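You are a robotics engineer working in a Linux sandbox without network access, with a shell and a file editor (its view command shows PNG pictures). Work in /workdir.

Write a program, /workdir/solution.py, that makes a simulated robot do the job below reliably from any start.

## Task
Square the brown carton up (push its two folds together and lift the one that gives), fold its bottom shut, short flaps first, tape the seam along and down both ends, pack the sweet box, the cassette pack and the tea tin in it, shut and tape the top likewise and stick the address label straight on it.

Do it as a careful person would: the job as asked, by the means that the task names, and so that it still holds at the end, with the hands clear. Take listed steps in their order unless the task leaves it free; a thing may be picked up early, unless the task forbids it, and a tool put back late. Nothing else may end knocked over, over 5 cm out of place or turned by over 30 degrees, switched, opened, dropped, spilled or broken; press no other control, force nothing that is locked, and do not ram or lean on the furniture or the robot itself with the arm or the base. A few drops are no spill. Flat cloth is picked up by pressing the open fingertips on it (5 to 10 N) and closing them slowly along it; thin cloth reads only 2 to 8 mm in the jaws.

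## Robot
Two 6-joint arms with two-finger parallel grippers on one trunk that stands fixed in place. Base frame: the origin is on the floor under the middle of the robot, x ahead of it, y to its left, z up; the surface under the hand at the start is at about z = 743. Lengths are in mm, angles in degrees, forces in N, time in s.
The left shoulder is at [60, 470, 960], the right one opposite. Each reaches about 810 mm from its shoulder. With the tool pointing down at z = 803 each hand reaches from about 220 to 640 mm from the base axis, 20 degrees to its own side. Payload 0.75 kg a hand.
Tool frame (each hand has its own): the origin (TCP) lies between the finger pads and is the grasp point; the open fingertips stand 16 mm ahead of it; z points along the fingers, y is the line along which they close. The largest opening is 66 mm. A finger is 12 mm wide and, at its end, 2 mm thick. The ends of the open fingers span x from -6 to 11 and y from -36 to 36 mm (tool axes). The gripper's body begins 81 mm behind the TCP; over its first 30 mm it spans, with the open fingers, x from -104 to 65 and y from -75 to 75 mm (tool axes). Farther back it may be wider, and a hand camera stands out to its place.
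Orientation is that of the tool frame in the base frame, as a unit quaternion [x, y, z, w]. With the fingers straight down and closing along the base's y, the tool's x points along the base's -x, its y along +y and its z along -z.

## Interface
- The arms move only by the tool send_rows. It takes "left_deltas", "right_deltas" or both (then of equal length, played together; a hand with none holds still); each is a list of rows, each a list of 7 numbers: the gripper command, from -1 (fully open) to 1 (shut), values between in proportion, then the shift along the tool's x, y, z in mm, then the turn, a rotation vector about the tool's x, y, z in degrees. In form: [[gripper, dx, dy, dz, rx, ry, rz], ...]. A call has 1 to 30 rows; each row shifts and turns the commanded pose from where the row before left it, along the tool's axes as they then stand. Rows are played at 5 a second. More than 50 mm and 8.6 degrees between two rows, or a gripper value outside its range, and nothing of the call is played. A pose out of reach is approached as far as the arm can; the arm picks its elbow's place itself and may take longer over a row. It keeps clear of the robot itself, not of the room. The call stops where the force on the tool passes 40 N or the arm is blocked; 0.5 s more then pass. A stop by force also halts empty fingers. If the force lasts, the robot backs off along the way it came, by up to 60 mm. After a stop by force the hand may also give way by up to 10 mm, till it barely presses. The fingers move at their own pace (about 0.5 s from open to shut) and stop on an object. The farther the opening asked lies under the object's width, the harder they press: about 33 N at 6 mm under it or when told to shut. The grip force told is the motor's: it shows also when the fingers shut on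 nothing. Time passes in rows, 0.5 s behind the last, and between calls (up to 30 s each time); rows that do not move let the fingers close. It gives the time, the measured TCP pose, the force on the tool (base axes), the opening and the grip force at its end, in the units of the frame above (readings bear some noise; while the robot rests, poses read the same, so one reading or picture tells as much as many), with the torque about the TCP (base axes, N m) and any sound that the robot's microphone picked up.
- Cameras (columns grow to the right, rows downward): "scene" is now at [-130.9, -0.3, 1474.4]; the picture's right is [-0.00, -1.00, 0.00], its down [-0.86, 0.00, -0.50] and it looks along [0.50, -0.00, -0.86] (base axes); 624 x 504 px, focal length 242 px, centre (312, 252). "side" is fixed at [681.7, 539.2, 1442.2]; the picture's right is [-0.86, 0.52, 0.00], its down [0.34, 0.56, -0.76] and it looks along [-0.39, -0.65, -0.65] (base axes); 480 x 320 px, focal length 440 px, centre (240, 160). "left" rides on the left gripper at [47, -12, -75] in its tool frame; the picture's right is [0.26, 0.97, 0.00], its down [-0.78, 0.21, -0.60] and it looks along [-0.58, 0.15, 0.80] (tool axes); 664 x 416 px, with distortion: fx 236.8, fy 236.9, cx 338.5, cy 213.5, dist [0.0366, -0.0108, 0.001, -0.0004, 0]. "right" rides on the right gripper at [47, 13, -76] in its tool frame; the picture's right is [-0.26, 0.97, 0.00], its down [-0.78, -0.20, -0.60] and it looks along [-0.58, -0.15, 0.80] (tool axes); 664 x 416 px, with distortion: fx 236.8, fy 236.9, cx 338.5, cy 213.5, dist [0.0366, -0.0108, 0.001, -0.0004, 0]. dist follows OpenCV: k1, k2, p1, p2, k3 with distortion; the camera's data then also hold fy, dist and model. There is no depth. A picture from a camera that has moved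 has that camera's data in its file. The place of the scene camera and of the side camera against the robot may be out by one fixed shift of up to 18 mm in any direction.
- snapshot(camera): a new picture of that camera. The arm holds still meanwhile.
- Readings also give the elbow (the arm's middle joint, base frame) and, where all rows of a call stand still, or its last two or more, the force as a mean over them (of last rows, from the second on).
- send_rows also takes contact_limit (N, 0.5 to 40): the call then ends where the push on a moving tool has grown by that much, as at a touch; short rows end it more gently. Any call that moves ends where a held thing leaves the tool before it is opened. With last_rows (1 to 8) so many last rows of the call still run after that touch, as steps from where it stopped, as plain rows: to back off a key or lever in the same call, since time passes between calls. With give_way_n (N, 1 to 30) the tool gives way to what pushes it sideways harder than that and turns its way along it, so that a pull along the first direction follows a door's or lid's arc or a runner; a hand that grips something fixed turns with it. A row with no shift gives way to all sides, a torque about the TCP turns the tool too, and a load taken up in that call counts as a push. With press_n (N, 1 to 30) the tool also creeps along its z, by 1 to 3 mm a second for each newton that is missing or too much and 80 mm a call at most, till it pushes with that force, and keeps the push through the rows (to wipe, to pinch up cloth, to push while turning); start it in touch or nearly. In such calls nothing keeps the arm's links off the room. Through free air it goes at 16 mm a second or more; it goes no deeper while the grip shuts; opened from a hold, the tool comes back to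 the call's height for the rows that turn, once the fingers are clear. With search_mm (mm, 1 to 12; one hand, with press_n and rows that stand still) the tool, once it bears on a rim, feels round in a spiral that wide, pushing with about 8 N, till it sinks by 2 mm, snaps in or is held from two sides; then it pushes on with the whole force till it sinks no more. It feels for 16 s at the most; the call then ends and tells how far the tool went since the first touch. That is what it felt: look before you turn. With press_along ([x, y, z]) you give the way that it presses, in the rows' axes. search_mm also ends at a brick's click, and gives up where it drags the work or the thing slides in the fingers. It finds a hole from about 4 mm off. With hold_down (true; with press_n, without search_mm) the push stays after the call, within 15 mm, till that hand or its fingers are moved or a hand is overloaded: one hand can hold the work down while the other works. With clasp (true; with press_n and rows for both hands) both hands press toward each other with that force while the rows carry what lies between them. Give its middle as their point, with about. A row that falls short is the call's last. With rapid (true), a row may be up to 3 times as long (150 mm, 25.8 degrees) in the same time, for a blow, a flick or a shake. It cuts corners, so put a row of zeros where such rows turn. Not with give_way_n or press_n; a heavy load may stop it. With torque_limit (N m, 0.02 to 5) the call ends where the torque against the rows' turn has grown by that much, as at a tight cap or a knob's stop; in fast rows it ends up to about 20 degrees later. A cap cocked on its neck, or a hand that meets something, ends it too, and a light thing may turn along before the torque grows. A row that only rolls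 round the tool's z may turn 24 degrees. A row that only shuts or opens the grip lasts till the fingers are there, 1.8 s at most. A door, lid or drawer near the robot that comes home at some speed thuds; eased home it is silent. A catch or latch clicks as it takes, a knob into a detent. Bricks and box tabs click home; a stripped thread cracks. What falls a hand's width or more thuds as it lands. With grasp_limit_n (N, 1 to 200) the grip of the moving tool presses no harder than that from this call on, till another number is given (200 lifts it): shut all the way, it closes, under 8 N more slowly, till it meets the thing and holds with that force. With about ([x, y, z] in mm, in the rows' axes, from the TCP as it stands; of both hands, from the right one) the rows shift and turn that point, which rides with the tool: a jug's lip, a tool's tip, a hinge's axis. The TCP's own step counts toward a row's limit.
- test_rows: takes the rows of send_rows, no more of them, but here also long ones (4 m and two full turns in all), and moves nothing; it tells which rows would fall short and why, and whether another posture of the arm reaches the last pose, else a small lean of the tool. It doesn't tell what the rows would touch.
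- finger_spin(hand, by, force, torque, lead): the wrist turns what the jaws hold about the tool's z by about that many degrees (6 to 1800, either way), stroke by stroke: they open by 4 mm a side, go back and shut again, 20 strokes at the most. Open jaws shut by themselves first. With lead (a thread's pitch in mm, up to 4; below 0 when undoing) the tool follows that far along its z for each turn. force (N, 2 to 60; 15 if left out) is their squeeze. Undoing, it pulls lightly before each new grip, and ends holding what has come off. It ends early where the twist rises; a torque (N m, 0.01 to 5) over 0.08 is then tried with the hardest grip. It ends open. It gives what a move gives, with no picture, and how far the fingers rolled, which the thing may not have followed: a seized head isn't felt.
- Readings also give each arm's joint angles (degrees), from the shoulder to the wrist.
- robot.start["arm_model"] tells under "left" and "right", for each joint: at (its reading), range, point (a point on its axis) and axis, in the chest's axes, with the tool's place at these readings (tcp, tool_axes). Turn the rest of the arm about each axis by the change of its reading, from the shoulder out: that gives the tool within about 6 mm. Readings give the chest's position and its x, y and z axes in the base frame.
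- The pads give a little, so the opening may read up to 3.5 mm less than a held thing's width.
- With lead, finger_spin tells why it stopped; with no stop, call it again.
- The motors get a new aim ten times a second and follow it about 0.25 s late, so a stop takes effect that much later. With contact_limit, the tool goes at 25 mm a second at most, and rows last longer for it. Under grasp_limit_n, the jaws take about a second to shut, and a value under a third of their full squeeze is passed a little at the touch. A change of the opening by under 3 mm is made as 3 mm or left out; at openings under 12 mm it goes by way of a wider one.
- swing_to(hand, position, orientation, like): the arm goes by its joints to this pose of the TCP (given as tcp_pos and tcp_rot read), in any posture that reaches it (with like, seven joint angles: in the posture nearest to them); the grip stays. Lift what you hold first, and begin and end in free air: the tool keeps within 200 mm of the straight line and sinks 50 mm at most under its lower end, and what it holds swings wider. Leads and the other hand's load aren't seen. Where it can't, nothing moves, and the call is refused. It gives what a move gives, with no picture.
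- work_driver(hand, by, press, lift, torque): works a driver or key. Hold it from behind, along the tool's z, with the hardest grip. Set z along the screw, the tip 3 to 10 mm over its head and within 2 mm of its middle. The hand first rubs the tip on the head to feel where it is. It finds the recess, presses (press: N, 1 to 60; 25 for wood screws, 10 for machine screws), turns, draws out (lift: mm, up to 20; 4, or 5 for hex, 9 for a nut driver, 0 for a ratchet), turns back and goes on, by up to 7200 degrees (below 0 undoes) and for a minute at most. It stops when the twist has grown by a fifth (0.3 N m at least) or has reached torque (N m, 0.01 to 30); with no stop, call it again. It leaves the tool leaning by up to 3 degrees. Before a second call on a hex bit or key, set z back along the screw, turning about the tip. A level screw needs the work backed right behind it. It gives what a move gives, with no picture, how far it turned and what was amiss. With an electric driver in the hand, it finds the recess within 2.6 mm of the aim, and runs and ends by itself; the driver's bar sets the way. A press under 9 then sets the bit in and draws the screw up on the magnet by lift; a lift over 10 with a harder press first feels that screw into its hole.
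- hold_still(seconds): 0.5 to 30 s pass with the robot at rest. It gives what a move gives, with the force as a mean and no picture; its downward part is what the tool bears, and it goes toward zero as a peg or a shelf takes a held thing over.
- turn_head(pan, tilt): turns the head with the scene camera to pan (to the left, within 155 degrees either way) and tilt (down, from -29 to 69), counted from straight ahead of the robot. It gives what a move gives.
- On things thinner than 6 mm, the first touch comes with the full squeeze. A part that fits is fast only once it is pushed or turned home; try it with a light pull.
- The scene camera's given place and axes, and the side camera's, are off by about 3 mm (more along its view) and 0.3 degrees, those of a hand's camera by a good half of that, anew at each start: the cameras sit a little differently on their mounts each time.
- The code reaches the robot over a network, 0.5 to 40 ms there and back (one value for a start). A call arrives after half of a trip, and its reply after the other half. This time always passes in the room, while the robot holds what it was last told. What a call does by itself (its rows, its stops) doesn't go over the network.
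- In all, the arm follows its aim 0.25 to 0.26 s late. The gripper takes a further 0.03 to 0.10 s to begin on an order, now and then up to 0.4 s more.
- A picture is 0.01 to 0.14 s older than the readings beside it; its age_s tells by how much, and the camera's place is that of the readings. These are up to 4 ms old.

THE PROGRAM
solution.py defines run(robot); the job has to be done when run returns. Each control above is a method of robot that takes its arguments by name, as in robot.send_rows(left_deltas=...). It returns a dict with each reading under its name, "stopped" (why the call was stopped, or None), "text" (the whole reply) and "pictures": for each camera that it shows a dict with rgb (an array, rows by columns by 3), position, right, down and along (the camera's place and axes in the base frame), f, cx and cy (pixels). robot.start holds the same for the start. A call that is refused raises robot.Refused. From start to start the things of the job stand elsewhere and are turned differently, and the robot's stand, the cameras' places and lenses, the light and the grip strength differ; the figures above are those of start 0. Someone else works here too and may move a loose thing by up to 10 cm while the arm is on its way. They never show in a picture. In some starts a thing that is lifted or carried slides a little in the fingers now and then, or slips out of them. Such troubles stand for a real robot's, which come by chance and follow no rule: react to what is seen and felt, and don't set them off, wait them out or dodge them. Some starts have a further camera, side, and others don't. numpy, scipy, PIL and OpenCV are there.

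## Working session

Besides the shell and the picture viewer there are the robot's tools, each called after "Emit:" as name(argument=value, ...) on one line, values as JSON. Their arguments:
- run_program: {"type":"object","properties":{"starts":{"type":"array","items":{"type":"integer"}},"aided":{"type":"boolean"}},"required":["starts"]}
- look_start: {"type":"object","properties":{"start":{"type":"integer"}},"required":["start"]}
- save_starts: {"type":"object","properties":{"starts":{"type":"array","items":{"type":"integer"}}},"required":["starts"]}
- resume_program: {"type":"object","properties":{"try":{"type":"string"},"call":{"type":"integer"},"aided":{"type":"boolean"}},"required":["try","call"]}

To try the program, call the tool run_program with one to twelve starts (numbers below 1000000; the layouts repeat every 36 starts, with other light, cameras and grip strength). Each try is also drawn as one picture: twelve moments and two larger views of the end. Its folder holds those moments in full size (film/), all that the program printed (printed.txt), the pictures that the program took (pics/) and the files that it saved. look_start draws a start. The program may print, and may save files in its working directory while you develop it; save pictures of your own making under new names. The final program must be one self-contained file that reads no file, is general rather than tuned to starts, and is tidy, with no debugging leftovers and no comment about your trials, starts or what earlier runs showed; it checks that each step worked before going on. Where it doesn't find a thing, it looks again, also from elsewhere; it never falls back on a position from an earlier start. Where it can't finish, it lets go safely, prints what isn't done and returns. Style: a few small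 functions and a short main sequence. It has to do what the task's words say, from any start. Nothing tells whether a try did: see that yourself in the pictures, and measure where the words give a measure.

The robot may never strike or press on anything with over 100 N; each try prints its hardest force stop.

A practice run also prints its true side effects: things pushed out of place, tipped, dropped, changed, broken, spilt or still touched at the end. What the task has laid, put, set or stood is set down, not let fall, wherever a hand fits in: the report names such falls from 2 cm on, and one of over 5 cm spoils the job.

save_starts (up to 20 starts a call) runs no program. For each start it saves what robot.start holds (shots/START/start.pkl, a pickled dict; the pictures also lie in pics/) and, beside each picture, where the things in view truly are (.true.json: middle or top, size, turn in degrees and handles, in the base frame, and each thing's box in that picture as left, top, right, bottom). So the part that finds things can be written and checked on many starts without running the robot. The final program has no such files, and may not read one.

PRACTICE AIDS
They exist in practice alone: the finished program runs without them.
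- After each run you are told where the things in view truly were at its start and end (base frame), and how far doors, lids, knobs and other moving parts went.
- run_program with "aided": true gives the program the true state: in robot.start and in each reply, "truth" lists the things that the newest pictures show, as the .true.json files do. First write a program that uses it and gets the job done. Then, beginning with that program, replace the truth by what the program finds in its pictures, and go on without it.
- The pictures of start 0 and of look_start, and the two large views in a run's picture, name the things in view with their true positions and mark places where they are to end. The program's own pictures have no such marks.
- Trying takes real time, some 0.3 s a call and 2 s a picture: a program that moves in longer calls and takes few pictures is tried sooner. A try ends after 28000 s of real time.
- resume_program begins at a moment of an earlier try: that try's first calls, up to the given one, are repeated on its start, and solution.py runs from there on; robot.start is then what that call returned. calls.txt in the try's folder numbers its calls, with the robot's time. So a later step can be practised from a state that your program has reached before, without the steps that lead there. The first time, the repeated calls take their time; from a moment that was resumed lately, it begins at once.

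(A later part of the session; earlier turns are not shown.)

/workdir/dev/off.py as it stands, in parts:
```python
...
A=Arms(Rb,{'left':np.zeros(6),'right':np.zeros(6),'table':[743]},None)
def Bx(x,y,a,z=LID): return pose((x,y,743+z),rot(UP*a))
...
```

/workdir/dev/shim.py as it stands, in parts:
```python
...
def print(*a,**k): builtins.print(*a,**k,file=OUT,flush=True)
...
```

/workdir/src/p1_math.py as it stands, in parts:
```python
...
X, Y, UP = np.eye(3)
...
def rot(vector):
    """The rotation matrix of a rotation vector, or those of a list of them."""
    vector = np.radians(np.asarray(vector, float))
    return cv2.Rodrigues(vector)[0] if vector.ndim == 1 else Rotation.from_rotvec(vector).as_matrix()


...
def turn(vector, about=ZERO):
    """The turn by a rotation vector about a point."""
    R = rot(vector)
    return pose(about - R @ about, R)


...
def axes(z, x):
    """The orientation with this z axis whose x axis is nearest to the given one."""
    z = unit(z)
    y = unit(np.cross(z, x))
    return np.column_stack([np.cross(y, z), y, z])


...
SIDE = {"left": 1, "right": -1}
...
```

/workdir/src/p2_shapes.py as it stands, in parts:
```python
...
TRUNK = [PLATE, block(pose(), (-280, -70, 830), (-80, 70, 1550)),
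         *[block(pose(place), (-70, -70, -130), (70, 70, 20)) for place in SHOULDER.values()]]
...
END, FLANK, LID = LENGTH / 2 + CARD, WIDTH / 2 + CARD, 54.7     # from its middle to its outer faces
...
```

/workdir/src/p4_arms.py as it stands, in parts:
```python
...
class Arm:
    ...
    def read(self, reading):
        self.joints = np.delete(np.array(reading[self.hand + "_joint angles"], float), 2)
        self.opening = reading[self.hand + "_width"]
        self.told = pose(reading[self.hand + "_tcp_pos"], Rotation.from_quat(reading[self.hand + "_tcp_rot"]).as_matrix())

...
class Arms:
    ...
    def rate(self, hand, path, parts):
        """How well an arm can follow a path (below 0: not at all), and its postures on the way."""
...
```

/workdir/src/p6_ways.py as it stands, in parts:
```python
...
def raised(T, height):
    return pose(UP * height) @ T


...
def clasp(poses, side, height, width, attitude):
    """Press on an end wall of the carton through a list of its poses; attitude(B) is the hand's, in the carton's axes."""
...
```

```bash
cd /workdir && cat src/p3_vision.py dev/ba.py
```

```text
# ---------------------------------------------------------------- matching shapes to pictures


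class View:
    """A picture, with the arms' readings at that moment."""

    def __init__(self, camera, picture, joints, widths):
        self.camera, self.picture, self.joints, self.widths = camera, picture, joints, widths
        self.rgb = np.ascontiguousarray(picture["rgb"], np.uint8)
        self.told = pose(picture["position"], axes(picture["along"], picture["right"]))
        self.blurs = {}

    def place(self, state):
        """Where the camera truly is."""
        error = state[self.camera + " camera"]
        if self.camera == "scene":
            return pose(self.told[:3, 3] + error[:3], rot(error[3:]) @ self.told[:3, :3])
        hand, q = self.camera, self.joints[self.camera]
        return forward(hand, q + state[hand]) @ inv(forward(hand, q)) @ self.told @ pose(error[:3], rot(error[3:]))

    def pixels(self, points):
        """The pixels of points given in the camera's axes."""
        c, z = self.picture, np.maximum(points[..., 2], 1.0)
        x, y = points[..., 0] / z, points[..., 1] / z
        if c.get("dist") is not None:
            r = np.minimum(x * x + y * y, 3.0)
            bulge = 1 + c["dist"][0] * r + c["dist"][1] * r * r
            x, y = x * bulge + c["dist"][3] * r, y * bulge + c["dist"][2] * r
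        return np.clip(np.stack([c["cx"] + c["f"] * x, c["cy"] + c.get("fy", c["f"]) * y], -1) - 0.5, -9000, 9000)

    def project(self, state, points):
        return self.pixels(apply(inv(self.place(state)), points))

    def blurred(self, sigma):
        if sigma not in self.blurs:
            self.blurs[sigma] = cv2.GaussianBlur(np.sqrt(self.rgb.astype(np.float32) + 10) / 6, (0, 0), sigma)
        return self.blurs[sigma]

    def clear(self, state):
        """The mask of the pixels that no arm hides."""
        mask = np.zeros(self.rgb.shape[:2], np.uint8)
        mask[2:-2, 2:-2] = 1
        for hand in SIDE:
            q = self.joints[hand] + state[hand]
            hulls = [apply(forward(hand, q), finger_points(self.widths[hand], side)) for side in (1, -1)]
            if hand != self.camera:
                hulls += [apply(part.T, CORNERS * part.half) for part in arm_parts(hand, q)]
            for hull in hulls:
                hull = apply(inv(self.place(state)), hull)
                if hull[:, 2].min() > 5:
                    cv2.fillConvexPoly(mask, cv2.convexHull(self.pixels(hull).astype(np.int32)), 0)
        return cv2.erode(mask, np.ones((3, 3) if self.camera == "scene" else (15, 15), np.uint8))


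def sample(image, uv):
    flat = uv.reshape(-1, 2).astype(np.float32)
    grid = np.resize(flat, (len(flat) // 1000 + 1, 1000, 2))
    values = cv2.remap(image, grid, None, cv2.INTER_LINEAR, borderMode=cv2.BORDER_REPLICATE)
    return values.reshape(-1, *image.shape[2:])[:len(flat)].reshape(uv.shape[:-1] + image.shape[2:])


def hidden(eye, points, parts):
    result = np.zeros(len(points), bool)
    for part in parts:
        start, half = apply(inv(part.T), eye), part.half - 0.3
        if half.min() > 0:
            ray = apply(inv(part.T), points) - start + 1e-9
            a, b = (-half - start) / ray, (half - start) / ray
            enter, leave = np.minimum(a, b).max(1), np.maximum(a, b).min(1)
            result |= (enter < leave) & (enter > 0) & (enter < 1)
    return result


def seen_strokes(view, state, parts, others=(), pixels=10):
    """Short pieces of the parts' edges that are in sight: the part of each, and its ends on that part."""
    eye, owners, ends = view.place(state)[:3, 3], [], [NO_EDGES]
    for i, part in enumerate(parts):
        for a, b in part.edges:
            size = max(12, pixels * norm(apply(part.T, (a + b) / 2) - eye) / view.picture["f"])
            if norm(b - a) > 6:
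                cuts = np.linspace(a, b, max(1, round(norm(b - a) / size)) + 1)
                ends.append(np.stack([cuts[:-1], cuts[1:]], 1) / part.half)
                owners += [i] * (len(cuts) - 1)
    owners, ends = np.array(owners, int), np.concatenate(ends)
    world = stroke_ends(parts, owners, ends)
    local = apply(inv(view.place(state)), world)
    uv = view.pixels(local)
    keep = (local[..., 2].min(1) > 15) & (norm(uv[:, 1] - uv[:, 0]) > 2) & sample(view.clear(state), uv).all(1)
    keep &= ~hidden(eye, world.mean(1), [*parts, *others])
    return owners[keep], ends[keep]


def stroke_ends(parts, owners, ends):
    T = np.array([part.T * (*part.half, 1) for part in parts])[owners]
    return np.einsum("nij,nkj->nki", T[:, :3, :3], ends) + T[:, None, :3, 3]


def across(uv, count=5):
    """Points along strokes given by their ends, and the strokes' normals."""
    way = uv[..., 1, :] - uv[..., 0, :]
    points = uv[..., :1, :] + way[..., None, :] * np.linspace(0.1, 0.9, count)[:, None]
    return points, way[..., ::-1] * (1, -1) / (norm(way)[..., None] + 1e-6)


def edge_score(view, uv, sigma):
    """For each stroke, how clearly (0 to 1) the picture has an edge along it."""
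    points, normal = across(uv, 3)
    reach, image = normal[..., None, :] * (0.5 + sigma), view.blurred(sigma)
    steps = sample(image, points + reach) - sample(image, points - reach)
    mean = steps.mean(-2)
    strength = np.maximum(norm(mean) - 0.8 * norm(steps - mean[..., None, :]).mean(-1), 0)
    return strength / (strength + 0.08)


def find_edges(view, uv, reach):
    """For each stroke the nearest clear edge: a point on it, its normal and a weight."""
    points, normal = across(uv, 7)
    offsets = np.arange(-reach - 1.5, reach + 1.6, 0.5)
    profile = sample(view.blurred(0.7), points[:, None] + offsets[:, None, None] * normal[:, None, None]).mean(2)
    slope, offsets = norm(profile[:, 2:] ** 2 - profile[:, :-2] ** 2), offsets[2:-2]
    slope /= 2 * profile.mean((1, 2))[:, None]
    before, peak, after = slope[:, :-2], slope[:, 1:-1], slope[:, 2:]
    merit = ((peak >= before) & (peak > after)) * peak / (peak + 0.06) * np.exp(-0.7 * (offsets / reach) ** 2)
    pick = np.arange(len(uv)), merit.argmax(1)
    fine = 0.25 * (after[pick] - before[pick]) / (np.abs(2 * peak[pick] - before[pick] - after[pick]) + 1e-6)
    weight = np.clip((peak[pick] - 0.015) / 0.04, 0, 1) * (merit[pick] > 0)
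    return uv.mean(1) + normal * (offsets[pick[1]] + np.clip(fine, -1, 1))[:, None], normal, weight


def fit_edges(views, state, shape, priors, others=(), reaches=(4, 3, 2, 1.5)):
    """Adjust the entries of state named in priors (mean, spread) till shape(state) lies on the pictures' edges.

    Gives, for each view, the share of the strokes that met an edge."""
    slots = [(name, i) for name, (_, spread) in priors.items() for i in np.flatnonzero(spread)]
    mean, spread = (np.array([priors[name][k][i] for name, i in slots], float) for k in (0, 1))
    for reach in reaches:
        parts = shape(state)
        strokes = [seen_strokes(view, state, parts, others) for view in views]
        found = [find_edges(view, view.project(state, stroke_ends(parts, *s)), reach)
                 for view, s in zip(views, strokes)]

        def misses():
            now = shape(state)
            return np.concatenate([((view.project(state, stroke_ends(now, *s)).mean(1) - f[0]) * f[1]).sum(1)
                                   for view, s, f in zip(views, strokes, found)])

        miss, weight, columns = misses(), np.concatenate([f[2] for f in found]), []
        for name, i in slots:
            state[name][i] += 0.02
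            columns.append((misses() - miss) / 0.02)
            state[name][i] -= 0.02
        J, step = np.array(columns).T, np.zeros(len(slots))
        pull = (np.array([state[name][i] for name, i in slots]) - mean) / spread**2
        for scale in np.geomspace(reach, 0.25 * reach, 6):
            w = weight / (1 + ((miss + J @ step) / scale) ** 2) ** 2
            step = -np.linalg.solve(J.T @ (J * w[:, None]) + np.diag(spread**-2.0), J.T @ (w * miss) + pull)
        for (name, i), change in zip(slots, step):
            state[name][i] += change
    met = np.split(weight * (np.abs(miss + J @ step) < 1), np.cumsum([len(f[2]) for f in found])[:-1])
    return np.array([m.sum() / (len(m) + 3) for m in met])


def search(score, start, spread, count=300, rounds=6):
    """The best of clouds of trial values that close in on the highest score."""
    random = np.random.default_rng(0)
    mean, cover, best = np.array(start, float), np.diag(np.square(spread, dtype=float)), np.array(start, float)
    for _ in range(rounds):
        trials = np.vstack([best, random.multivariate_normal(mean, cover, count)])
        elite = trials[np.argsort(-score(trials))[:max(8, count // 15)]]
        cover = 0.5 * (elite - mean).T @ (elite - mean) / len(elite) + 0.5 * np.atleast_2d(np.cov(elite.T))
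        best, mean = elite[0], elite.mean(0)
    return best


import sys,pickle
for f in('p1_math','p2_shapes','p3_vision'): exec(open(f'src/{f}.py').read())
np.set_printoptions(precision=2,suppress=True,linewidth=200)
def mkview(c):
    r=c['rep']; return View(c['cam'],c,{h:np.delete(r[h+'_joint angles'],2) for h in SIDE},{h:r[h+'_width'] for h in SIDE})
def show(view,state,parts,sc=1,crop=None,others=()):
    im=view.rgb.copy(); m=view.clear(state); im[(m==0)&(cv2.dilate(m,np.ones((3,3),np.uint8))>0)]=(255,0,255)
    im=cv2.resize(im,None,fx=sc,fy=sc,interpolation=cv2.INTER_CUBIC)
    uv=view.project(state,stroke_ends(parts,*seen_strokes(view,state,parts,others)))
    for a,b in (uv+.5)*sc-.5: cv2.line(im,tuple(((a*.7+b*.3)*16).astype(int).tolist()),tuple(((a*.3+b*.7)*16).astype(int).tolist()),(0,255,0),1,cv2.LINE_AA,4)
    return im if crop is None else im[int(crop[1]*sc):int(crop[3]*sc),int(crop[0]*sc):int(crop[2]*sc)]
def on(s,n): return pose([*s[n][:2],s['table'][0]],rot(UP*s[n][2]))
def shape(s):
    P=carton_parts(on(s,'carton')@pose(UP*(75+CARD),axes(Y,-X))@turn(Y*180),s['sq'][0],D=s['D'])
    for n,z in(('sweet box',(75,22,36)),('cassette pack',(55,18,70))): P.append(block(on(s,n),(-z[0],-z[1],0),z))
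    f=s['F']; P.append(block(on(s,'label feeder'),(-f[0],f[1],0),(f[0],f[2],f[3])))
    P.append(block(on(s,'label feeder'),(-30,f[4],f[5]),(30,f[4]+90,f[5]+.1)))
    P.append(drum(on(s,'tea tin'),(0,0),27,0,70))
    g=s['G']; T=on(s,'red tape gun')
    P+=[drum(T,g[:2],g[2],g[13],g[3]),drum(T,g[:2],g[4],g[3],g[3]+.1),drum(T,g[5:7],g[7],g[13],g[8])]
    P.append(block(T@pose((-93,-17.5,29),rot(UP*g[9])),(g[10],-g[11],-g[12]),(g[14],g[11],g[12])))
    p=s['P']; P.append(block(np.eye(4),(p[0],-p[2],p[4]),(p[1],p[2],p[3])))
    return P
if __name__=='__main__':
  for run,dl,dr in(('runs/004_start11',[-.09,1.4,-1.5,-.64,1.87,-.42],[-1.58,-.47,.76,3.85,.75,-.8]),('runs/004_start23',[1.18,.23,-.49,-2.28,-.71,-.91],[.18,.38,.51,-1.59,-1.54,3.05]),('runs/004_start18',[1.72,.46,-.39,-3,-1.98,-.1],[-.41,.63,0,-.66,.58,-1.86])):
    L=pickle.load(open(run+'/log.pkl','rb')); T=L['pics'][-1]['T']
    V=[mkview(c) for i,c in enumerate(L['pics']) if c['cam'] in SIDE or i==0]
    A=lambda *a:np.array(a,float)
    s={n:A(*T[n]['centre'][:2],T[n]['yaw']) for n in('sweet box','cassette pack','label feeder','tea tin','red tape gun','brown carton')}; s['carton']=s.pop('brown carton')
    sd={n:[.4,.4,.4] for n in s}
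    s.update({'table':A(T['sweet box']['foot_top_z'][0]),'left':A(*dl),'right':A(*dr),'sq':A(2),'D':A(1,4,0,0),'F':A(60,-52,59,74,-83,75),'G':A(34,9,53,52,38,139,-47,14,54,0,-58,17,13,3,66),'P':A(-310,175,630,833,765)})
    sd.update({'table':[.3],'left':[3]*6,'right':[3]*6,'sq':[.2],'D':[2]*4,'F':[4]*6,'G':[8]*15,'P':[30]*5})
    for c in('left','right','scene'): s[c+' camera']=np.zeros(6); sd[c+' camera']=[2,2,2,.2,.2,.2] if c in SIDE else [12,12,12,.3,.3,.3]
    try: s.update(pickle.load(open('dev/dims.pkl','rb')))
    except Exception: pass
    pr={n:(s[n].copy(),sd[n]) for n in sd}
    fit_edges(V[:1],s,lambda s:shape(s)[:-5],{'scene camera':pr['scene camera']},reaches=(7,5,3,2))
    met=fit_edges(V,s,shape,pr,reaches=(10,8,8,5,4,3,2,2))
    print(run,met.mean()); [print('  ',n,s[n]) for n in sd if len(s[n])!=3]
    pickle.dump({n:s[n] for n in 'DFGP'},open('dev/dims.pkl','wb')); pickle.dump(s,open(run+'/state.pkl','wb'))
    if run.endswith('11'):
        P=shape(s); ims=[show(V[i],s,P) for i in(2,4,8,9,21,22,23,29)]; ims.append(cv2.resize(show(V[0],s,P),(664,416)))
        cv2.imwrite('v/a.png',np.vstack([np.hstack(ims[k:k+3]) for k in(0,3,6)])[...,::-1])
```

```bash
cd /workdir && for f in mk3 last dev/shim.py dev/t_cell.py dev/e_3.py dev/dry.py dev/off.py dev/dog.py dev/e_tape1.py dev/t_state.py dev/e_sq_ok.py dev/e_short_ok.py dev/mont.py dev/top.py; do echo "#### $f"; cat $f; done
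```

```text
#### mk3
#!/bin/sh
cd /workdir; cat src/p1_math.py dev/dog.py src/p2_shapes.py src/p4_arms.py src/p6_ways.py dev/shim.py dev/t_cell.py "$@" > solution.py; python3 -m py_compile solution.py; date
#### last
#!/bin/bash
# last [cols scale n] : print out.txt of the newest run, montage of its last n pictures
cd /workdir; R=${RUN:-$(ls -dt runs/* | head -1)}; echo $R $(tail -1 $R/calls.txt); cat $R/out.txt | tr -d "'" | sed 's/\. / /g; s/\.\]/]/g; s/\[ */[/g' | tr -s ' ' | cut -c1-200; cat $R/printed.txt | tail -15
python3 dev/mont.py v/a.png ${1:-3} ${2:-0.8} $(ls $R/pics/*.png | grep -v "${SKIP:-/000_}" | tail -n ${3:-12})
#### dev/shim.py
# ---- dev only
import builtins, pickle, time, traceback
np.set_printoptions(precision=1, suppress=True, linewidth=190)
OUT=open('out.txt','w')
def print(*a,**k): builtins.print(*a,**k,file=OUT,flush=True)
class Rec:
    def __init__(s,r): s.r=r; s.start=r.start; s.Refused=r.Refused; s.T={}; s.n=0; s.last=r.start; s.pics=[]; s.note(r.start)
    def note(s,rep):
        for t in rep.get('truth') or []: s.T[t['name'].replace('brown carton ','')]=t
        for l in rep['text'].split('\n'):
            if 'heard' in l or 'out of reach' in l or 'clear' in l: print('   !',s.n,l[:160])
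        if rep['stopped']: print('   !!',s.n,rep['stopped'][:200])
        if 'left_width' in rep: s.last=rep
    def __getattr__(s,k):
        def f(**kw):
            s.n+=1
            old=s.last; rep=getattr(s.r,k)(**kw); s.note(rep)
            return rep
        return f
#### dev/t_cell.py
OFF={'left':np.array([0,.16,-.35,-.92,1.54,-.23]),'right':np.array([-1.09,-.32,-.42,2.72,1.89,-.04]),'table':[743]}
TZ=743
def snap(*c):
    for k in c: R.snapshot(camera=k)
def boxT():
    T=R.T; l,r=np.array(T['left wall']['centre']),np.array(T['right wall']['centre']); return pose((l+r)/2,rot(UP*heading(r-l)))
def on(n): t=R.T[n]; return pose([*t['centre'][:2],TZ],rot(UP*t['yaw']))
def flaps():
    e,o=('bottom',('front','right','back','left')) if boxT()[2,3]>TZ+100 else ('top',('back','right','front','left'))
    return [round(R.T.get(f'{k} {e} flap',{'now':0})['now']) for k in o]
def obstacles(*but):
    P={'table':[block(pose(),(-1000,-2000,0),(2000,2000,TZ))],'trunk':TRUNK,'carton':carton_parts(boxT(),90,flaps(),[0]*4),'leaflet':[block(pose((680,20,TZ))@turn(Y*36),(0,-230,0),(40,230,330))]}
    for n in('sweet box','cassette pack','tea tin','label feeder','red tape gun'):
        if n in R.T: s=np.array(R.T[n]['size']); P[n]=[block(on(n),s*[-.5,-.5,0],s*[.5,.5,1])]
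    return [p for n in P if n not in but for p in P[n]]
def F(h): return np.round(R.last[h+'_wrist_force'])
def sf(tag=''): B=boxT(); print(' ',tag,R.n,B[:3,3].round(),round(heading(B[:3,0])),R.T['brown carton']['tilt'],'sq',round(R.T['left wall']['now']),flaps(),F('left'),F('right'),*[(A[h].tool-A[h].aim)[:3,3].round() for h in SIDE])
def reach(but,**ways):
    P={}
    for h,w in ways.items():
        r,P[h],qs=A.choose(h,w,obstacles('table',*but)); print('   rate',h,round(r,1),qs.min(0).round(),qs.max(0).round())
        if r<-5: raise Failed('no way')
        A.travel(h,qs[0],P[h][0].width,[b for b in but if b!='carton'])
    return P
def run(robot):
    global R,A
    R=Rec(robot); A=Arms(R,OFF,obstacles)
    R.T.setdefault('red tape gun',dict(centre=[502,-340,772],yaw=28,size=[307,125,58]))
    for h in SIDE:
        if robot.start[h+'_grip_force']>5: A[h].width=0
        A.take(R.swing_to(hand=h,position=R.last[h+'_tcp_pos'],orientation=R.last[h+'_tcp_rot'],like=R.last[h+'_joint angles'])); A[h].bias[1]=-.8
    t0=time.process_time()
    try: main()
    except Exception: print(traceback.format_exc()[-300:]); snap('side')
    pickle.dump((R.T,{k:v for k,v in R.last.items() if k!='pictures'}),open('truth.pkl','wb'))
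    print('cpu',time.process_time()-t0)
def expect(B): pass
#### dev/e_3.py
def carry(P,paths=slide_paths):
    W=reach(['carton'],**{h:paths(P,h) for h in SIDE})
    A.move(12,**{h:W[h][:4] for h in W}); sf('clasp'); n=len(W['left'])//2
    A.move(25,**{h:W[h][4:n] for h in W}); snap('side'); A.move(25,**{h:W[h][n:-3] for h in W}); sf('down'); A.move(12,**{h:W[h][-3:] for h in W}); expect(P[-1]); snap('scene'); sf('free')
def main():
    snap('scene','side'); r=A['right']
    Bx=lambda x,y,a,z=LID:pose((x,y,TZ+z),rot(UP*a))
    carry([boxT(),Bx(380,-60,-85,129)]); B0=boxT(); H=raised(B0,60)
    carry([B0,H,H@turn(X*-90),H@turn(X*180),raised(B0,LID-130)@turn(X*180)],roll_paths)
    carry([boxT(),Bx(350,20,-85)])
    B=boxT(); W=reach(['carton'],**{h:flare_paths(B,h) for h in SIDE})
    A.move(12,**{h:W[h][:6] for h in W}); sf(60); A.move(12,**{h:W[h][6:-2] for h in W}); sf(120); snap('side'); A.wait(2); A.move(15,**{h:W[h][-2:] for h in W}); sf('flared'); snap('side')
    A.travel('right',np.array([-10,-35,125,0,70,0.]))
    for n in GOODS:
        B=boxT(); l=PACKING[n][3]; O=on(n); best=(-99,)
        for az in(0,180):
            g=goods_grip(n,az,l if az==0 else -1.3*l); p=A.choose('left',[pack_path(B,n,g)],obstacles('table','carton',*GOODS))
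            k=A.choose('left',[[Aim(O@turn(UP*a)@g,width=66)] for a in range(0,360,180 if l==0 else 30)],obstacles('table',n))
            if min(p[0],k[0])>best[0]: best=(min(p[0],k[0]),g,p,k)
        _,g,p,k=best; q=k[2][0]; print(n,best[0])
        A.travel('left',shifted('left',q,UP*70),66); A.swing('left',[shifted('left',q,UP*35),q],12); print('w',A.grip('left',GOODS[n][1]-6),R.last['left_grip_force'])
        A['left'].load=Load(np.c_[apply(inv(g),(CORNERS+UP)*GOODS[n]/2),[3]*8],1,ZERO,ZERO)
        A.swing('left',[shifted('left',q,UP*90)],20); A.travel('left',p[2][0],but=[n]); print(F('left')); A.move(12,left=p[1]); snap('side'); sf('in'); print(apply(inv(boxT()),R.T[n]['centre']))
        A.grip('left',GOODS[n][1]+8); A['left'].load=NO_LOAD; A.move(20,left=p[1][::-1]); snap('left'); sf('out'); print(apply(inv(boxT()),R.T[n]['centre']))
#### dev/dry.py
# dry.py truth.pkl : runs solution.py (mk3 build) on a perfect fake robot
import sys,os,pickle
T,last=pickle.load(open(sys.argv[1],'rb')); os.chdir('/tmp')
exec(open('/workdir/solution.py').read())
def expect(B):
    for n,s in(('left wall',-1),('right wall',1)): R.T[n]['centre']=apply(B,X*s*111.7)
class Fake:
    Refused=KeyError; start=dict(last,truth=list(T.values()),text='',stopped=None)
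    def __getattr__(s,k):
        def f(**kw):
            r={k:v for k,v in s.start.items() if k!='truth'}
            for h in SIDE:
                for row in kw.get(h+'_deltas',[]): assert norm(row[1:4])<=50 and norm(row[4:])<=8.6,row
                a=A[h]; P=forward(h,a.meant); r.update({h+'_joint angles':np.insert(a.meant,2,0),h+'_width':a.width,h+'_tcp_pos':P[:3,3],h+'_tcp_rot':Rotation.from_matrix(P[:3,:3]).as_quat()})
            return r
        return f
run(Fake()); builtins.print(''.join(l for l in open('out.txt') if ' sq ' not in l))
#### dev/off.py
import pickle,time
for f in('p1_math','p2_shapes','p4_arms','p6_ways'): exec(open(f'/workdir/src/{f}.py').read())
np.set_printoptions(precision=1,suppress=True,linewidth=200)
class Rb: start=pickle.load(open('/workdir/shots/11/start.pkl','rb'))
A=Arms(Rb,{'left':np.zeros(6),'right':np.zeros(6),'table':[743]},None)
def Bx(x,y,a,z=LID): return pose((x,y,743+z),rot(UP*a))
def rt(h,w): return A.choose(h,w,TRUNK)[0]
#### dev/dog.py
import threading as _th, os as _os
_dog=_th.Timer(900,lambda:_os._exit(3)); _dog.daemon=True; _dog.start()
#### dev/e_tape1.py
TIP=np.array([9,0,16.])
def main():
    snap('scene','side'); G=gunin()[0]; B=boxT(); r=A['right']
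    r.load=Load(np.zeros((0,4)),5,apply(G,(20,0,29)),G[:3,2]); r.bias[:]=[.1,-1.3,-.1,.1,-.1,-.1]
    def side(s,v,z,f=0,az=-50,lean=48,w=None): return Aim(B@pose((s,v,LID+z),rot(UP*az)@axes((sin(lean),0,-cos(lean)),-X))@pose(-TIP),-UP*f,TIP,w)
    def at(s,z,a,beta,tw=0,N=0,v=0):
        n=np.array([-sin(a),0,cos(a)]); t=np.array([-cos(a),0,-sin(a)])
        return Aim(B@pose((s,v,LID+z)+n*15,rot(-t*8)@axes(-Y,(sin(beta),0,-cos(beta)))@rot(X*.5*tw))@pose(-ROLLER)@turn(-UP*tw,inv(G)[:3,3])@inv(G),B[:3,:3]@(.35*t-n)*N,apply(G,ROLLER))
    A.move(10,left=[side(-70,0,10,0,0,40),side(-60,0,10),side(-60,0,0),side(-60,0,0,12)]); B=boxT()
    A.move(15,right=[at(135,-55,-90,12)]); A.learn('right'); rs('near')
    def go(step,*L): A.move(step,right=[at(*l) for l in L]); rs(L[-1],0); print('       e',(inv(B)@r.tool-inv(B)@r.aim)[:3,3],'tq',np.round(np.array(R.last['right_torque'])@B[:3,1],2))
    go(5,(END,-55,-90,12),(END,-55,-90,12,8,4))
    go(4,(END,0,-90,20,8,4))
    go(4,(END,0,-45,22,6,4),(END-5,0,0,24,5,4)); go(6,(80,0,0,24,3,5),(30,0,0,22,2,5))
    A.move(12,left=[side(-60,0,8),side(-45,58,8,0,-55,52,0),side(-45,58,0,0,-55,52),side(-45,58,0,14,-55,52)])
    go(8,(-100,0,0,22,1,5,6)); go(5,(-END-10,0,0,22,1,4,6)); go(8,(-END-12,5,45,35,-2,0,6),(-END-14,-18,90,66,-3,0,0))
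    o=0
    for z in(-14,-20,-32,-44,-56):
        go(4,(-END+o,z,90,66,-7,8)); o+=.7*(inv(B)@r.tool-inv(B)@r.aim)[0,3]; print('o',o,(inv(B)@boxT())[:3,3])
    snap('side'); go(5,(-END,-58,90,50,-6,4)); go(5,(-END,-58,90,42,-6,4)); go(10,(-END-25,-55,90,46,-3),(-END-30,40,90,30))
    A.travel('right',np.array([0,-10,100,0,60,-60.]),but=['red tape gun'])
    A.move(15,left=[side(-45,58,0,0,-55,52),side(-100,100,80,0,-55,52,66),side(-190,0,60,0,0,65)]); snap('side','left','scene'); sf()
#### dev/t_state.py
OFF={'left':np.array([0,.16,-.35,-.92,1.54,-.23]),'right':np.array([-1.09,-.32,-.42,2.72,1.89,-.04])}
ROLLER=np.array([141,-51,29.]); TZ=743
def snap(*c):
    for k in c: R.snapshot(camera=k)
def boxT():
    T=R.T; l,r=np.array(T['left wall']['centre']),np.array(T['right wall']['centre']); return pose((l+r)/2,rot(UP*heading(r-l)))
def on(n): t=R.T[n]; return pose([*t['centre'][:2],TZ],rot(UP*t['yaw']))
END_='bottom'
def flaps(): return [round(R.T.get(f'{k} {END_} flap',{'now':0})['now']) for k in('front','right','back','left')]
def obstacles(*but):
    P={'table':[block(pose(),(-1000,-2000,0),(2000,2000,TZ))],'trunk':TRUNK,'carton':carton_parts(boxT(),90,flaps(),[0]*4),'leaflet':[block(pose((680,20,TZ))@turn(Y*36),(0,-230,0),(40,230,330))]}
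    for n in('sweet box','cassette pack','tea tin','label feeder','red tape gun'):
        if n in R.T: s=np.array(R.T[n]['size']); P[n]=[block(on(n),s*[-.5,-.5,0],s*[.5,.5,1])]
    return [p for n in P if n not in but for p in P[n]]
def F(h): return np.round(R.last[h+'_wrist_force'])
def sf(tag=''): B=boxT(); print(' ',tag,R.n,B[:3,3],round(heading(B[:3,0])),R.T['brown carton']['tilt'],'sq',R.T['left wall']['now'],flaps(),F('left'),F('right'),*[(A[h].tool-A[h].aim)[:3,3] for h in SIDE])
def gunin():
    t=R.T['red tape gun']; c,h=apply(inv(A['right'].tool),[t['centre'],t['handles'][0]]); x=unit((c-h)*[1,0,1]); G=np.column_stack([x,-Y,np.cross(x,-Y)])
    y=np.degrees(np.arcsin(-(c-h)[1]/94.6))-10.7; return pose(c,G@rot(UP*y))@pose(-UP*29),y
def rs(tag,pic=True):
    if pic: snap('scene')
    G,y=gunin(); Q=inv(boxT())@A['right'].tool@G; B=boxT()
    print(tag,R.n,'roller',(apply(Q,ROLLER)-UP*LID).round(),'yield',round(y),'beta',round(heading((-Q[2,0],Q[0,0]))),'side',round(90-acos(Q[1,0])),'tilt',R.T['red tape gun']['tilt'],'grip',inv(G)[:3,3].round(),round(heading((G[2,0],G[0,0]))),F('right'),A['right'].opening,flaps()[::2])
def run(robot):
    global R,A
    R=Rec(robot); A=Arms(R,OFF,obstacles)
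    for h in SIDE:
        if robot.start[h+'_grip_force']>5: A[h].width=0
        A.take(R.swing_to(hand=h,position=R.last[h+'_tcp_pos'],orientation=R.last[h+'_tcp_rot'],like=R.last[h+'_joint angles']))
    t0=time.process_time()
    try: main()
    except Exception: print(traceback.format_exc()[-300:]); snap('side')
    print('cpu',time.process_time()-t0)
#### dev/e_sq_ok.py
def main(b):
    b.quiet=True
    b.snap('scene'); T=b.T; st(b)
    z=743
    def fr():
        global u,v,w,f
        c=np.array([*T['brown carton']['centre'][:2],z]); C=rot('z',T['brown carton']['yaw'])
        u,v,w=C.T; f=lambda *a:c+C@a
    def tl(p,t,g=1): R=frame(sind(t)*u-cosd(t)*w,x=-v); return p-R@[2,-2,16],R,g
    def tr(p,t,g=-1): R=frame(-sind(t)*u-cosd(t)*w,x=-v); return p-R@[2,-33,12],R,g
    fr(); lt,rt,zl,zr=23,17,1.5,5.5
    b.both([tl(f(-123,0,60),lt),tl(f(-123,0,25),lt)],[tr(f(274,0,60),rt),tr(f(274,0,30),rt)],learn=True)
    b.both([tl(f(-123,0,zl),lt),tl(f(-110,0,zl),lt)],[tr(f(274,0,zr),rt),tr(f(260,0,zr),rt)],step=8)
    for F in(14,18,22,26,30):
        b.push={'left':u*F,'right':-u*F}
        b.both([tl(f(-105,0,zl),lt)]*3,[tr(f(261,0,zr),rt)]*3,step=8)
        b.both([tl(f(-105,0,zl),t) for t in(23,23,20,18,20,23,26,29,26,23)],[tr(f(261,0,zr+14),rt)],step=8); st(b,F)
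        if T['left wall']['now']>4: break
    def arc(a,t):
        d=unit([220+150*cosd(a),0,150*sind(a)]); F=np.interp(a,[8,25,50],[22,13,6])*(d[0]*u+d[2]*w)
        b.push={'left':F*[1,1,0],'right':-F}
        b.both([tl(f(-107,0,zl),np.interp(a,[10,95],[23,49]))],[tr(f(112+150*cosd(a),0,150*sind(a)),t)],step=12)
        print(a,b.F('left'),b.F('right'),end=''); st(b)
    for a,t in[(15,17),(25,16),(45,14),(65,12),(85,10)]: arc(a,t)
    b.snap('side','right')
    b.push['right']=-u*2-w*8
    b.go('right',*tr(f(112+150*cosd(85),0,163),-2),step=4,turn=3); st(b)
    b.push['left']=u*0; b.by('left',-u*100+w*60); st(b)
    b.snap('side','right')
    P=lambda a,h=0:tr(f(112+150*cosd(min(a,120)),0,16+150*sind(a)+h),-5)
    b.via('right',[P(a) for a in np.linspace(90,120,4)],step=10); print(T['left wall']['now'])
    b.push['right']=-w*3; b.via('right',[P(a) for a in np.linspace(120,172,6)],step=12)
    b.r.hold_still(seconds=8)
    print(T['left wall']['now'],b.F('right')); b.snap('side')
    b.push['right']=w*0; b.go('right',*P(118,60),step=10); print('free',T['left wall']['now'])
    b.snap('scene')
#### dev/e_short_ok.py
def main(b):
    b.quiet=True
    b.snap('scene','side'); T=b.T; sf(b); c,u,v=boxf(b)
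    def two(L,**k): b.both([tool('left',*a) for a in L],[tool('right',*a) for a in L],**k)
    b.both([(b.cmd['left'][0]+UP*200,)],[(b.cmd['right'][0]+UP*200,)])
    def tool(h,s,z,w=66):
        i=SIDE[h]*u; R=frame(v*sind(25)-UP*cosd(25),x=-v)
        return c-i*(111.7-s+w/2)+UP*(49+z)+v*45-R@[0,0,16],R,1-w/33
    two([(-30,110),(-30,60)],learn=True); two([(-5,55),(20,42),(35,22),(38,0)],step=10); sf(b,90)
    two([(33,-15),(26,-27)],step=10); sf(b,130); b.snap('side')
    two([(22,-27,50),(18,-27,35),(14,-27,16)]); sf(b,'pinch'); print(b.last['left_width']); b.r.hold_still(seconds=2); sf(b); b.snap('left')
    two([(18,-27,35),(26,-27),(33,-15),(38,0),(38,100)],step=15); sf(b,'free'); b.snap('side')
    c,u,v=boxf(b)
    def tool(h,c,a,gap=0):
        s=SIDE[h]; R=rot('z',a*.6)@frame(s*u,x=-v)
        return c-s*rot('z',a)@u*(113.5+gap)-R@[2,0,16],R,-1
    two([(c+UP*200,0,50),(c,0,20)],learn=True); two([(c,0,0)],step=6)
    b.push={'left':u*8,'right':-u*8}; two([(c,0,0)]*3)
    c2=np.array([385,-45,c[2]])
    for a in(0,32,65):
        d=rot('z',a)@u*8; b.push={'left':d,'right':-d}; two([(c+(c2-c)*a/65+UP*12,a)],step=15)
    two([(c2,65)],step=5); b.push={'left':u*0,'right':u*0}; two([(c2,65)]*3+[(c2,65,20)],step=10); two([(c2+UP*200,65,20)])
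    b.snap('side','scene'); sf(b,'free'); c,u,v=boxf(b)
    def tool(h,a,r,t,off=4,up=0):
        i=-SIDE[h]*v; j=i if h=='right' else rot('z',30)@i; R=frame(j*sind(t)-UP*cosd(t),x=-j); d=UP*cosd(a)+i*sind(a); n=UP*sind(a)-i*cosd(a)
        return c-i*76.7+UP*(53+up)+d*r+n*off-R@[0,0,16],R,1
    two([(0,50,60,60,120),(-25,55,70,20)],learn=True)
    for a,r,t in[(0,55,70),(20,55,60),(45,55,50),(70,55,45),(90,50,45)]: two([(a,r,t)],step=10); sf(b,a)
    b.snap('side'); b.r.hold_still(seconds=2); two([(60,50,45,10),(20,50,50,10)],step=10); sf(b,'free'); b.snap('side')
#### dev/mont.py
import sys,glob
from PIL import Image, ImageDraw
# usage: mont.py out cols scale files...   (file may have :x0,y0,x1,y1 crop and @r to rotate 180)
out,cols,sc=sys.argv[1],int(sys.argv[2]),float(sys.argv[3]); ims=[]
for a in sys.argv[4:]:
    rot='@r' in a; a=a.replace('@r',''); f,_,c=a.partition(':')
    for g in sorted(glob.glob(f)):
        im=Image.open(g).convert('RGB')
        if c: im=im.crop(tuple(map(int,c.split(','))))
        if rot: im=im.rotate(180)
        im=im.resize((int(im.width*sc),int(im.height*sc)),Image.LANCZOS)
        ImageDraw.Draw(im).text((3,3),g.split('/')[-1][:-4],fill=(0,255,255)); ims.append(im)
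w=max(i.width for i in ims);h=max(i.height for i in ims)
W=Image.new('RGB',(w*cols,h*((len(ims)+cols-1)//cols)))
for k,i in enumerate(ims): W.paste(i,(k%cols*w,k//cols*h))
W.save(out); print(W.size)
#### dev/top.py
import json,glob,pickle,cv2,numpy as np
def proj(c,P):
    d=P-c['position']; x=d@c['right']/(d@c['along']); y=d@c['down']/(d@c['along'])
    return np.stack([c['cx']+c['f']*x,c['cy']+c['f']*y],-1)
ims=[]
for s in range(36):
    T={}
    for f in glob.glob(f'shots/{s}/pics/*.true.json'):
        for t in json.load(open(f))['things']: T[t['name']]=t
    d=pickle.load(open(f'shots/{s}/start.pkl','rb')); c=d['pictures']['scene']
    z=T['sweet box']['foot_top_z'][0]
    X,Y=np.meshgrid(np.arange(1000,50,-5.),np.arange(600,-1000,-5.),indexing='ij')
    uv=proj(c,np.stack([X,Y,X*0+z],-1)).astype(np.float32)
    im=cv2.remap(c['rgb'],uv[...,0],uv[...,1],cv2.INTER_LINEAR)
    for y in(470,-470): cv2.circle(im,(int((600-y)/5),int((1000-60)/5)),int(600/5),(0,255,0),1)
    cv2.putText(im,str(s),(3,14),0,.5,(0,0,255),2)
    ims.append(im); print(s,c['position'],c['f'],d['head pan, tilt'],end=' | ')
W=np.vstack([np.hstack(ims[i*6:i*6+6]) for i in range(6)])
cv2.imwrite('v/a.png',W[...,::-1])
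```

View /workdir/start0/pics/000_scene.png

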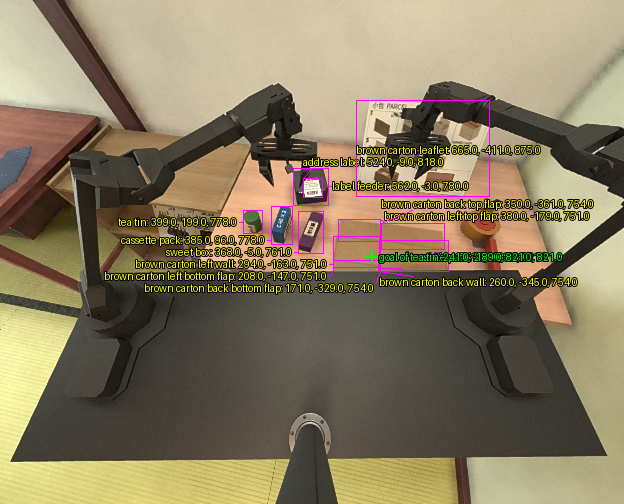

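```bash
cd /workdir && timeout 100 python3 dev/top.py >/dev/null; python3 - <<'E'
import json,glob
for s in range(36):
    T={}
    for f in glob.glob(f'/workdir/shots/{s}/pics/*.true.json'):
        for t in json.load(open(f))['things']: T[t['name']]=t
    def g(n):
        t=T.get(n); return '---' if t is None else '%d,%d,%d'%(t['centre'][0],t['centre'][1],t.get('yaw',0))
    print(s,'C',g('brown carton'),'G',g('red tape gun'),'F',g('label feeder'),'L',g('brown carton leaflet'),'S',g('sweet box'),'K',g('cassette pack'),'T',g('tea tin'))
E
```

```text
0 C 287,-198,-100 G --- F 562,-3,-82 L 665,-411,-97 S 368,-5,-19 K 385,96,-13 T 399,199,161
1 C 377,-143,-61 G --- F 596,146,-46 L --- S 377,64,-1 K 258,194,-95 T 364,241,-156
2 C 364,-140,-97 G --- F 609,204,-77 L 739,-161,-107 S 420,98,-176 K 440,243,135 T 568,80,169
3 C 474,-254,-84 G --- F 562,-26,-77 L --- S 475,122,168 K 375,34,-7 T 309,-66,129
4 C 428,-281,-89 G --- F 586,-34,-89 L --- S 436,-117,-12 K 489,169,93 T 345,106,-19
5 C 451,-71,-57 G 495,-461,36 F 614,178,-72 L --- S 362,150,-19 K 386,256,-171 T 499,345,88
6 C 472,-102,-114 G --- F 659,77,-94 L --- S 343,151,77 K 528,166,12 T 500,90,-102
7 C 487,-89,-90 G 465,-440,6 F 687,145,-65 L --- S 449,106,-6 K 425,245,27 T 538,209,133
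8 C 382,-237,-111 G --- F 647,-22,-79 L --- S 455,0,-62 K 407,166,-173 T 517,172,15
9 C 302,-318,-73 G --- F 523,-17,-96 L 631,-397,-105 S 380,-128,-10 K 360,113,176 T 334,-1,135
10 C 699,-188,-24 G --- F 674,187,-27 L --- S 540,38,63 K 439,208,154 T 412,127,121
11 C 380,9,-91 G --- F 590,308,-89 L --- S 442,231,-141 K 306,297,-71 T 585,190,13
12 C 492,-234,-96 G --- F 581,34,-96 L 745,-317,-97 S 455,33,91 K 317,76,38 T 453,212,169
13 C 331,-193,-107 G 372,-541,4 F 604,58,-102 L --- S 366,-6,13 K 339,135,70 T 427,115,69
14 C 332,-266,-92 G --- F 611,60,-112 L 695,-262,-100 S 373,-13,-170 K 429,81,-171 T 347,237,58
15 C 369,-318,-101 G 309,-705,-1 F --- L 684,-475,-101 S 319,-130,11 K 336,0,-149 T 465,123,87
16 C 408,-167,-87 G --- F 653,23,-95 L --- S 375,65,169 K 509,180,-112 T 345,160,25
17 C 461,-183,-89 G --- F 685,100,-73 L --- S 471,109,-56 K 362,54,76 T 492,245,-9
18 C 324,-134,-80 G 387,-463,28 F 577,139,-109 L --- S 392,78,1 K 334,205,-168 T 532,314,-45
19 C 357,-69,-75 G --- F 566,209,-104 L 768,-67,-89 S 402,111,166 K 527,364,175 T 319,251,-9
20 C 436,-144,-95 G --- F 619,85,-95 L --- S 465,33,-156 K 362,226,-119 T 586,249,137
21 C 586,-251,-83 G --- F 517,35,-83 L --- S 389,-47,100 K 341,137,-122 T 634,230,72
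22 C --- G --- F 636,18,-98 L --- S 414,-7,-6 K 493,200,-109 T 574,147,122
23 C 501,-79,-85 G --- F 570,138,-82 L --- S 364,54,10 K 284,200,62 T 443,190,88
24 C 422,-131,-92 G --- F 590,110,-92 L --- S 373,61,0 K 364,234,50 T 560,238,-143
25 C 471,-12,-89 G 456,-384,9 F 511,216,-94 L --- S 412,379,-68 K 334,143,17 T 302,329,2
26 C --- G --- F --- L --- S 431,-60,0 K 391,48,159 T 530,141,170
27 C 483,-235,-55 G --- F 635,52,-60 L --- S 462,60,52 K 313,37,5 T 427,192,27
28 C 410,-155,-97 G --- F --- L --- S 378,40,-5 K 358,217,132 T 526,212,23
29 C 367,-205,-73 G --- F 594,80,-116 L 733,-293,-91 S 563,-137,71 K 342,30,-46 T 425,212,-13
30 C 450,-129,-90 G --- F 605,157,-99 L --- S 336,71,90 K 433,174,106 T 453,56,-87
31 C --- G 377,-679,3 F 603,-67,-97 L 736,-426,-97 S 381,-94,-5 K 375,6,-135 T 613,44,45
32 C 457,-144,-109 G --- F 640,117,-90 L 714,-207,-99 S 356,95,-111 K 410,289,103 T 483,170,24
33 C 467,-90,-58 G --- F 707,158,-103 L --- S 414,139,3 K 474,254,0 T 475,333,-92
34 C 453,-255,-78 G --- F 598,-16,-92 L --- S 385,-52,-149 K 549,152,73 T 403,196,-142
35 C 359,-215,-107 G --- F 566,98,-97 L 706,-230,-80 S 346,10,-10 K 369,123,155 T 387,235,-138
```

View /workdir/v/a.png

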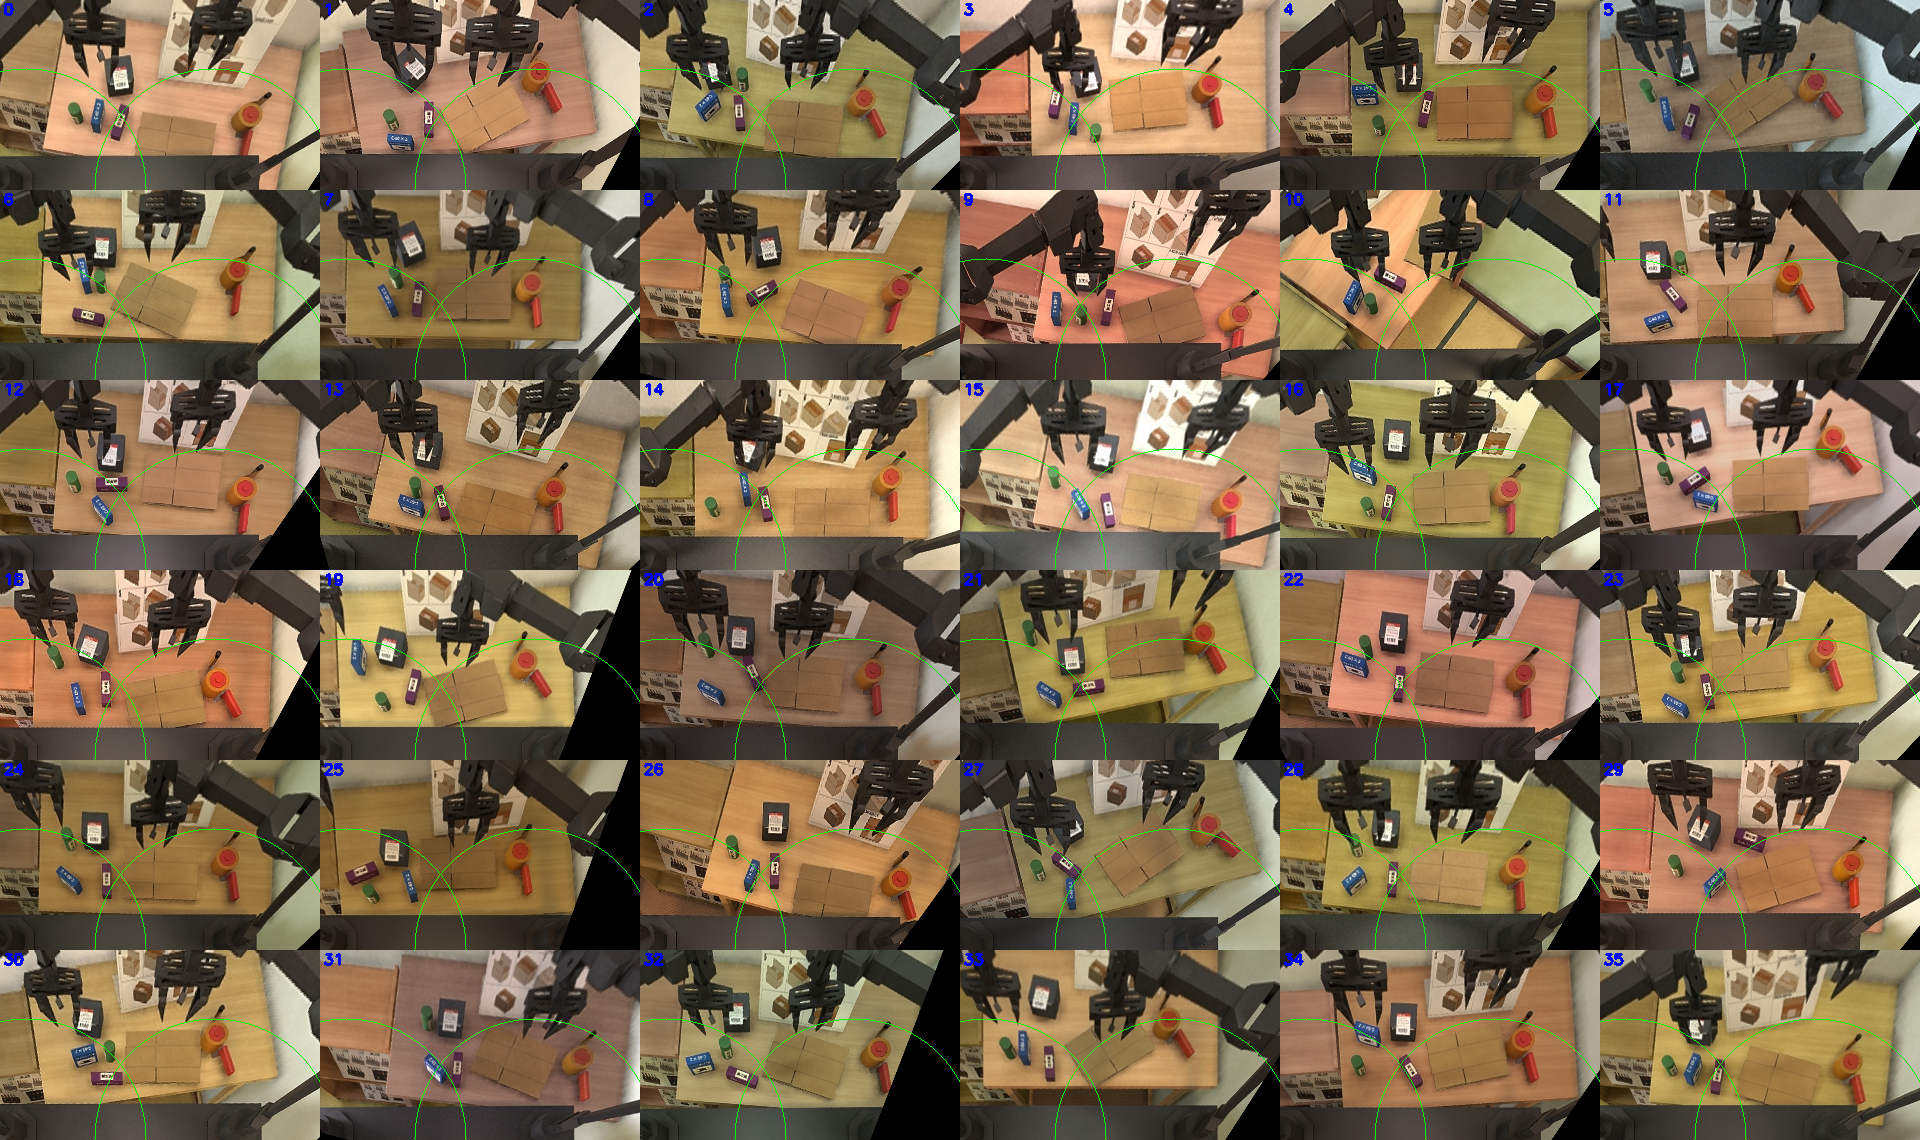

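```bash
cd /workdir && cat > /tmp/f.py <<'E'
exec(open('dev/off.py').read())
def P(B0,d):
    H=raised(B0,60); return [B0,H,H@turn(X*90*d),H@turn(X*180),raised(B0,LID-130)@turn(X*180)]
def one(poses,hand,roll,pitch=-10):
    R = rot(X * roll) @ axes(SIDE[hand] * X, -UP)
    return clasp(poses, SIDE[hand], -10, 66, lambda B: R @ rot(Y * pitch * (B[2, :3] @ R[:, 0])))
for spot in[(380,-60,-85),(380,-60,-70),(400,-150,-90),(450,-100,-90),(350,20,-85),(400,-100,-50)]:
  for d in(1,-1):
    for h in SIDE:
        print(spot,d,h[0],[round(A.rate(h,one(P(Bx(*spot,129),d),h,r),TRUNK)[0]) for r in range(0,360,30)])
E
timeout 200 python3 /tmp/f.py
```

```text
(380, -60, -85) 1 l [-26, -10, -19, -15, -17, 5, -1, -9, -16, -14, -18, -30]
(380, -60, -85) 1 r [-26, -17, -18, -14, -16, 6, 5, -16, -16, -14, -18, -30]
(380, -60, -85) -1 l [-26, -12, -18, -14, -16, 6, 5, -13, -17, -15, -19, -31]
(380, -60, -85) -1 r [-26, -20, -18, -14, -16, 6, 11, -20, -16, -14, -18, -30]
(380, -60, -70) 1 l [-12, -31, -19, -15, -17, 4, -13, 6, -16, -14, -18, -30]
(380, -60, -70) 1 r [-26, -15, -18, -14, -16, 6, 11, -15, -16, -14, -18, -30]
(380, -60, -70) -1 l [-9, -30, -18, -14, -16, 6, -8, 1, -17, -15, -19, -31]
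(380, -60, -70) -1 r [-26, -9, -18, -14, -16, 2, 2, -9, -16, -14, -18, -30]
(400, -150, -90) 1 l [-26, -22, -19, -15, -17, 5, 10, -21, -16, -14, -18, -30]
(400, -150, -90) 1 r [-26, -15, -18, -14, -16, 6, 2, -14, -16, -14, -18, -30]
(400, -150, -90) -1 l [-26, -24, -18, -14, -16, 6, 11, -25, -17, -15, -19, -30]
(400, -150, -90) -1 r [-26, -18, -18, -14, -16, 6, 7, -18, -16, -14, -18, -30]
(450, -100, -90) 1 l [-26, -18, -19, -14, -17, 6, 9, -18, -16, -14, -18, -30]
(450, -100, -90) 1 r [-26, -21, -18, -14, -16, 6, 11, -21, -16, -14, -18, -30]
(450, -100, -90) -1 l [-26, -13, -18, -14, -16, 6, 10, -12, -17, -14, -19, -30]
(450, -100, -90) -1 r [-26, -24, -18, -14, -16, 6, 11, -24, -16, -14, -18, -30]
(350, 20, -85) 1 l [-10, -30, -19, -15, -17, 5, -10, -5, -16, -14, -18, -30]
(350, 20, -85) 1 r [-26, -15, -19, -14, -16, 6, 3, -15, -16, -14, -18, -30]
(350, 20, -85) -1 l [-26, -8, -18, -14, -16, 6, -2, -10, -17, -15, -19, -30]
(350, 20, -85) -1 r [-26, -18, -18, -14, -16, 6, 10, -19, -17, -14, -18, -30]
(400, -100, -50) 1 l [-8, -31, -34, -29, -23, -22, -7, -22, -32, -29, -23, -29]
(400, -100, -50) 1 r [-21, -21, -14, -23, -28, -26, -13, -10, -21, -21, -29, -27]
(400, -100, -50) -1 l [-10, -30, -33, -28, -21, -21, -11, -24, -33, -31, -24, -31]
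(400, -100, -50) -1 r [-14, -11, -21, -24, -28, -27, -20, -20, -15, -21, -28, -27]
```

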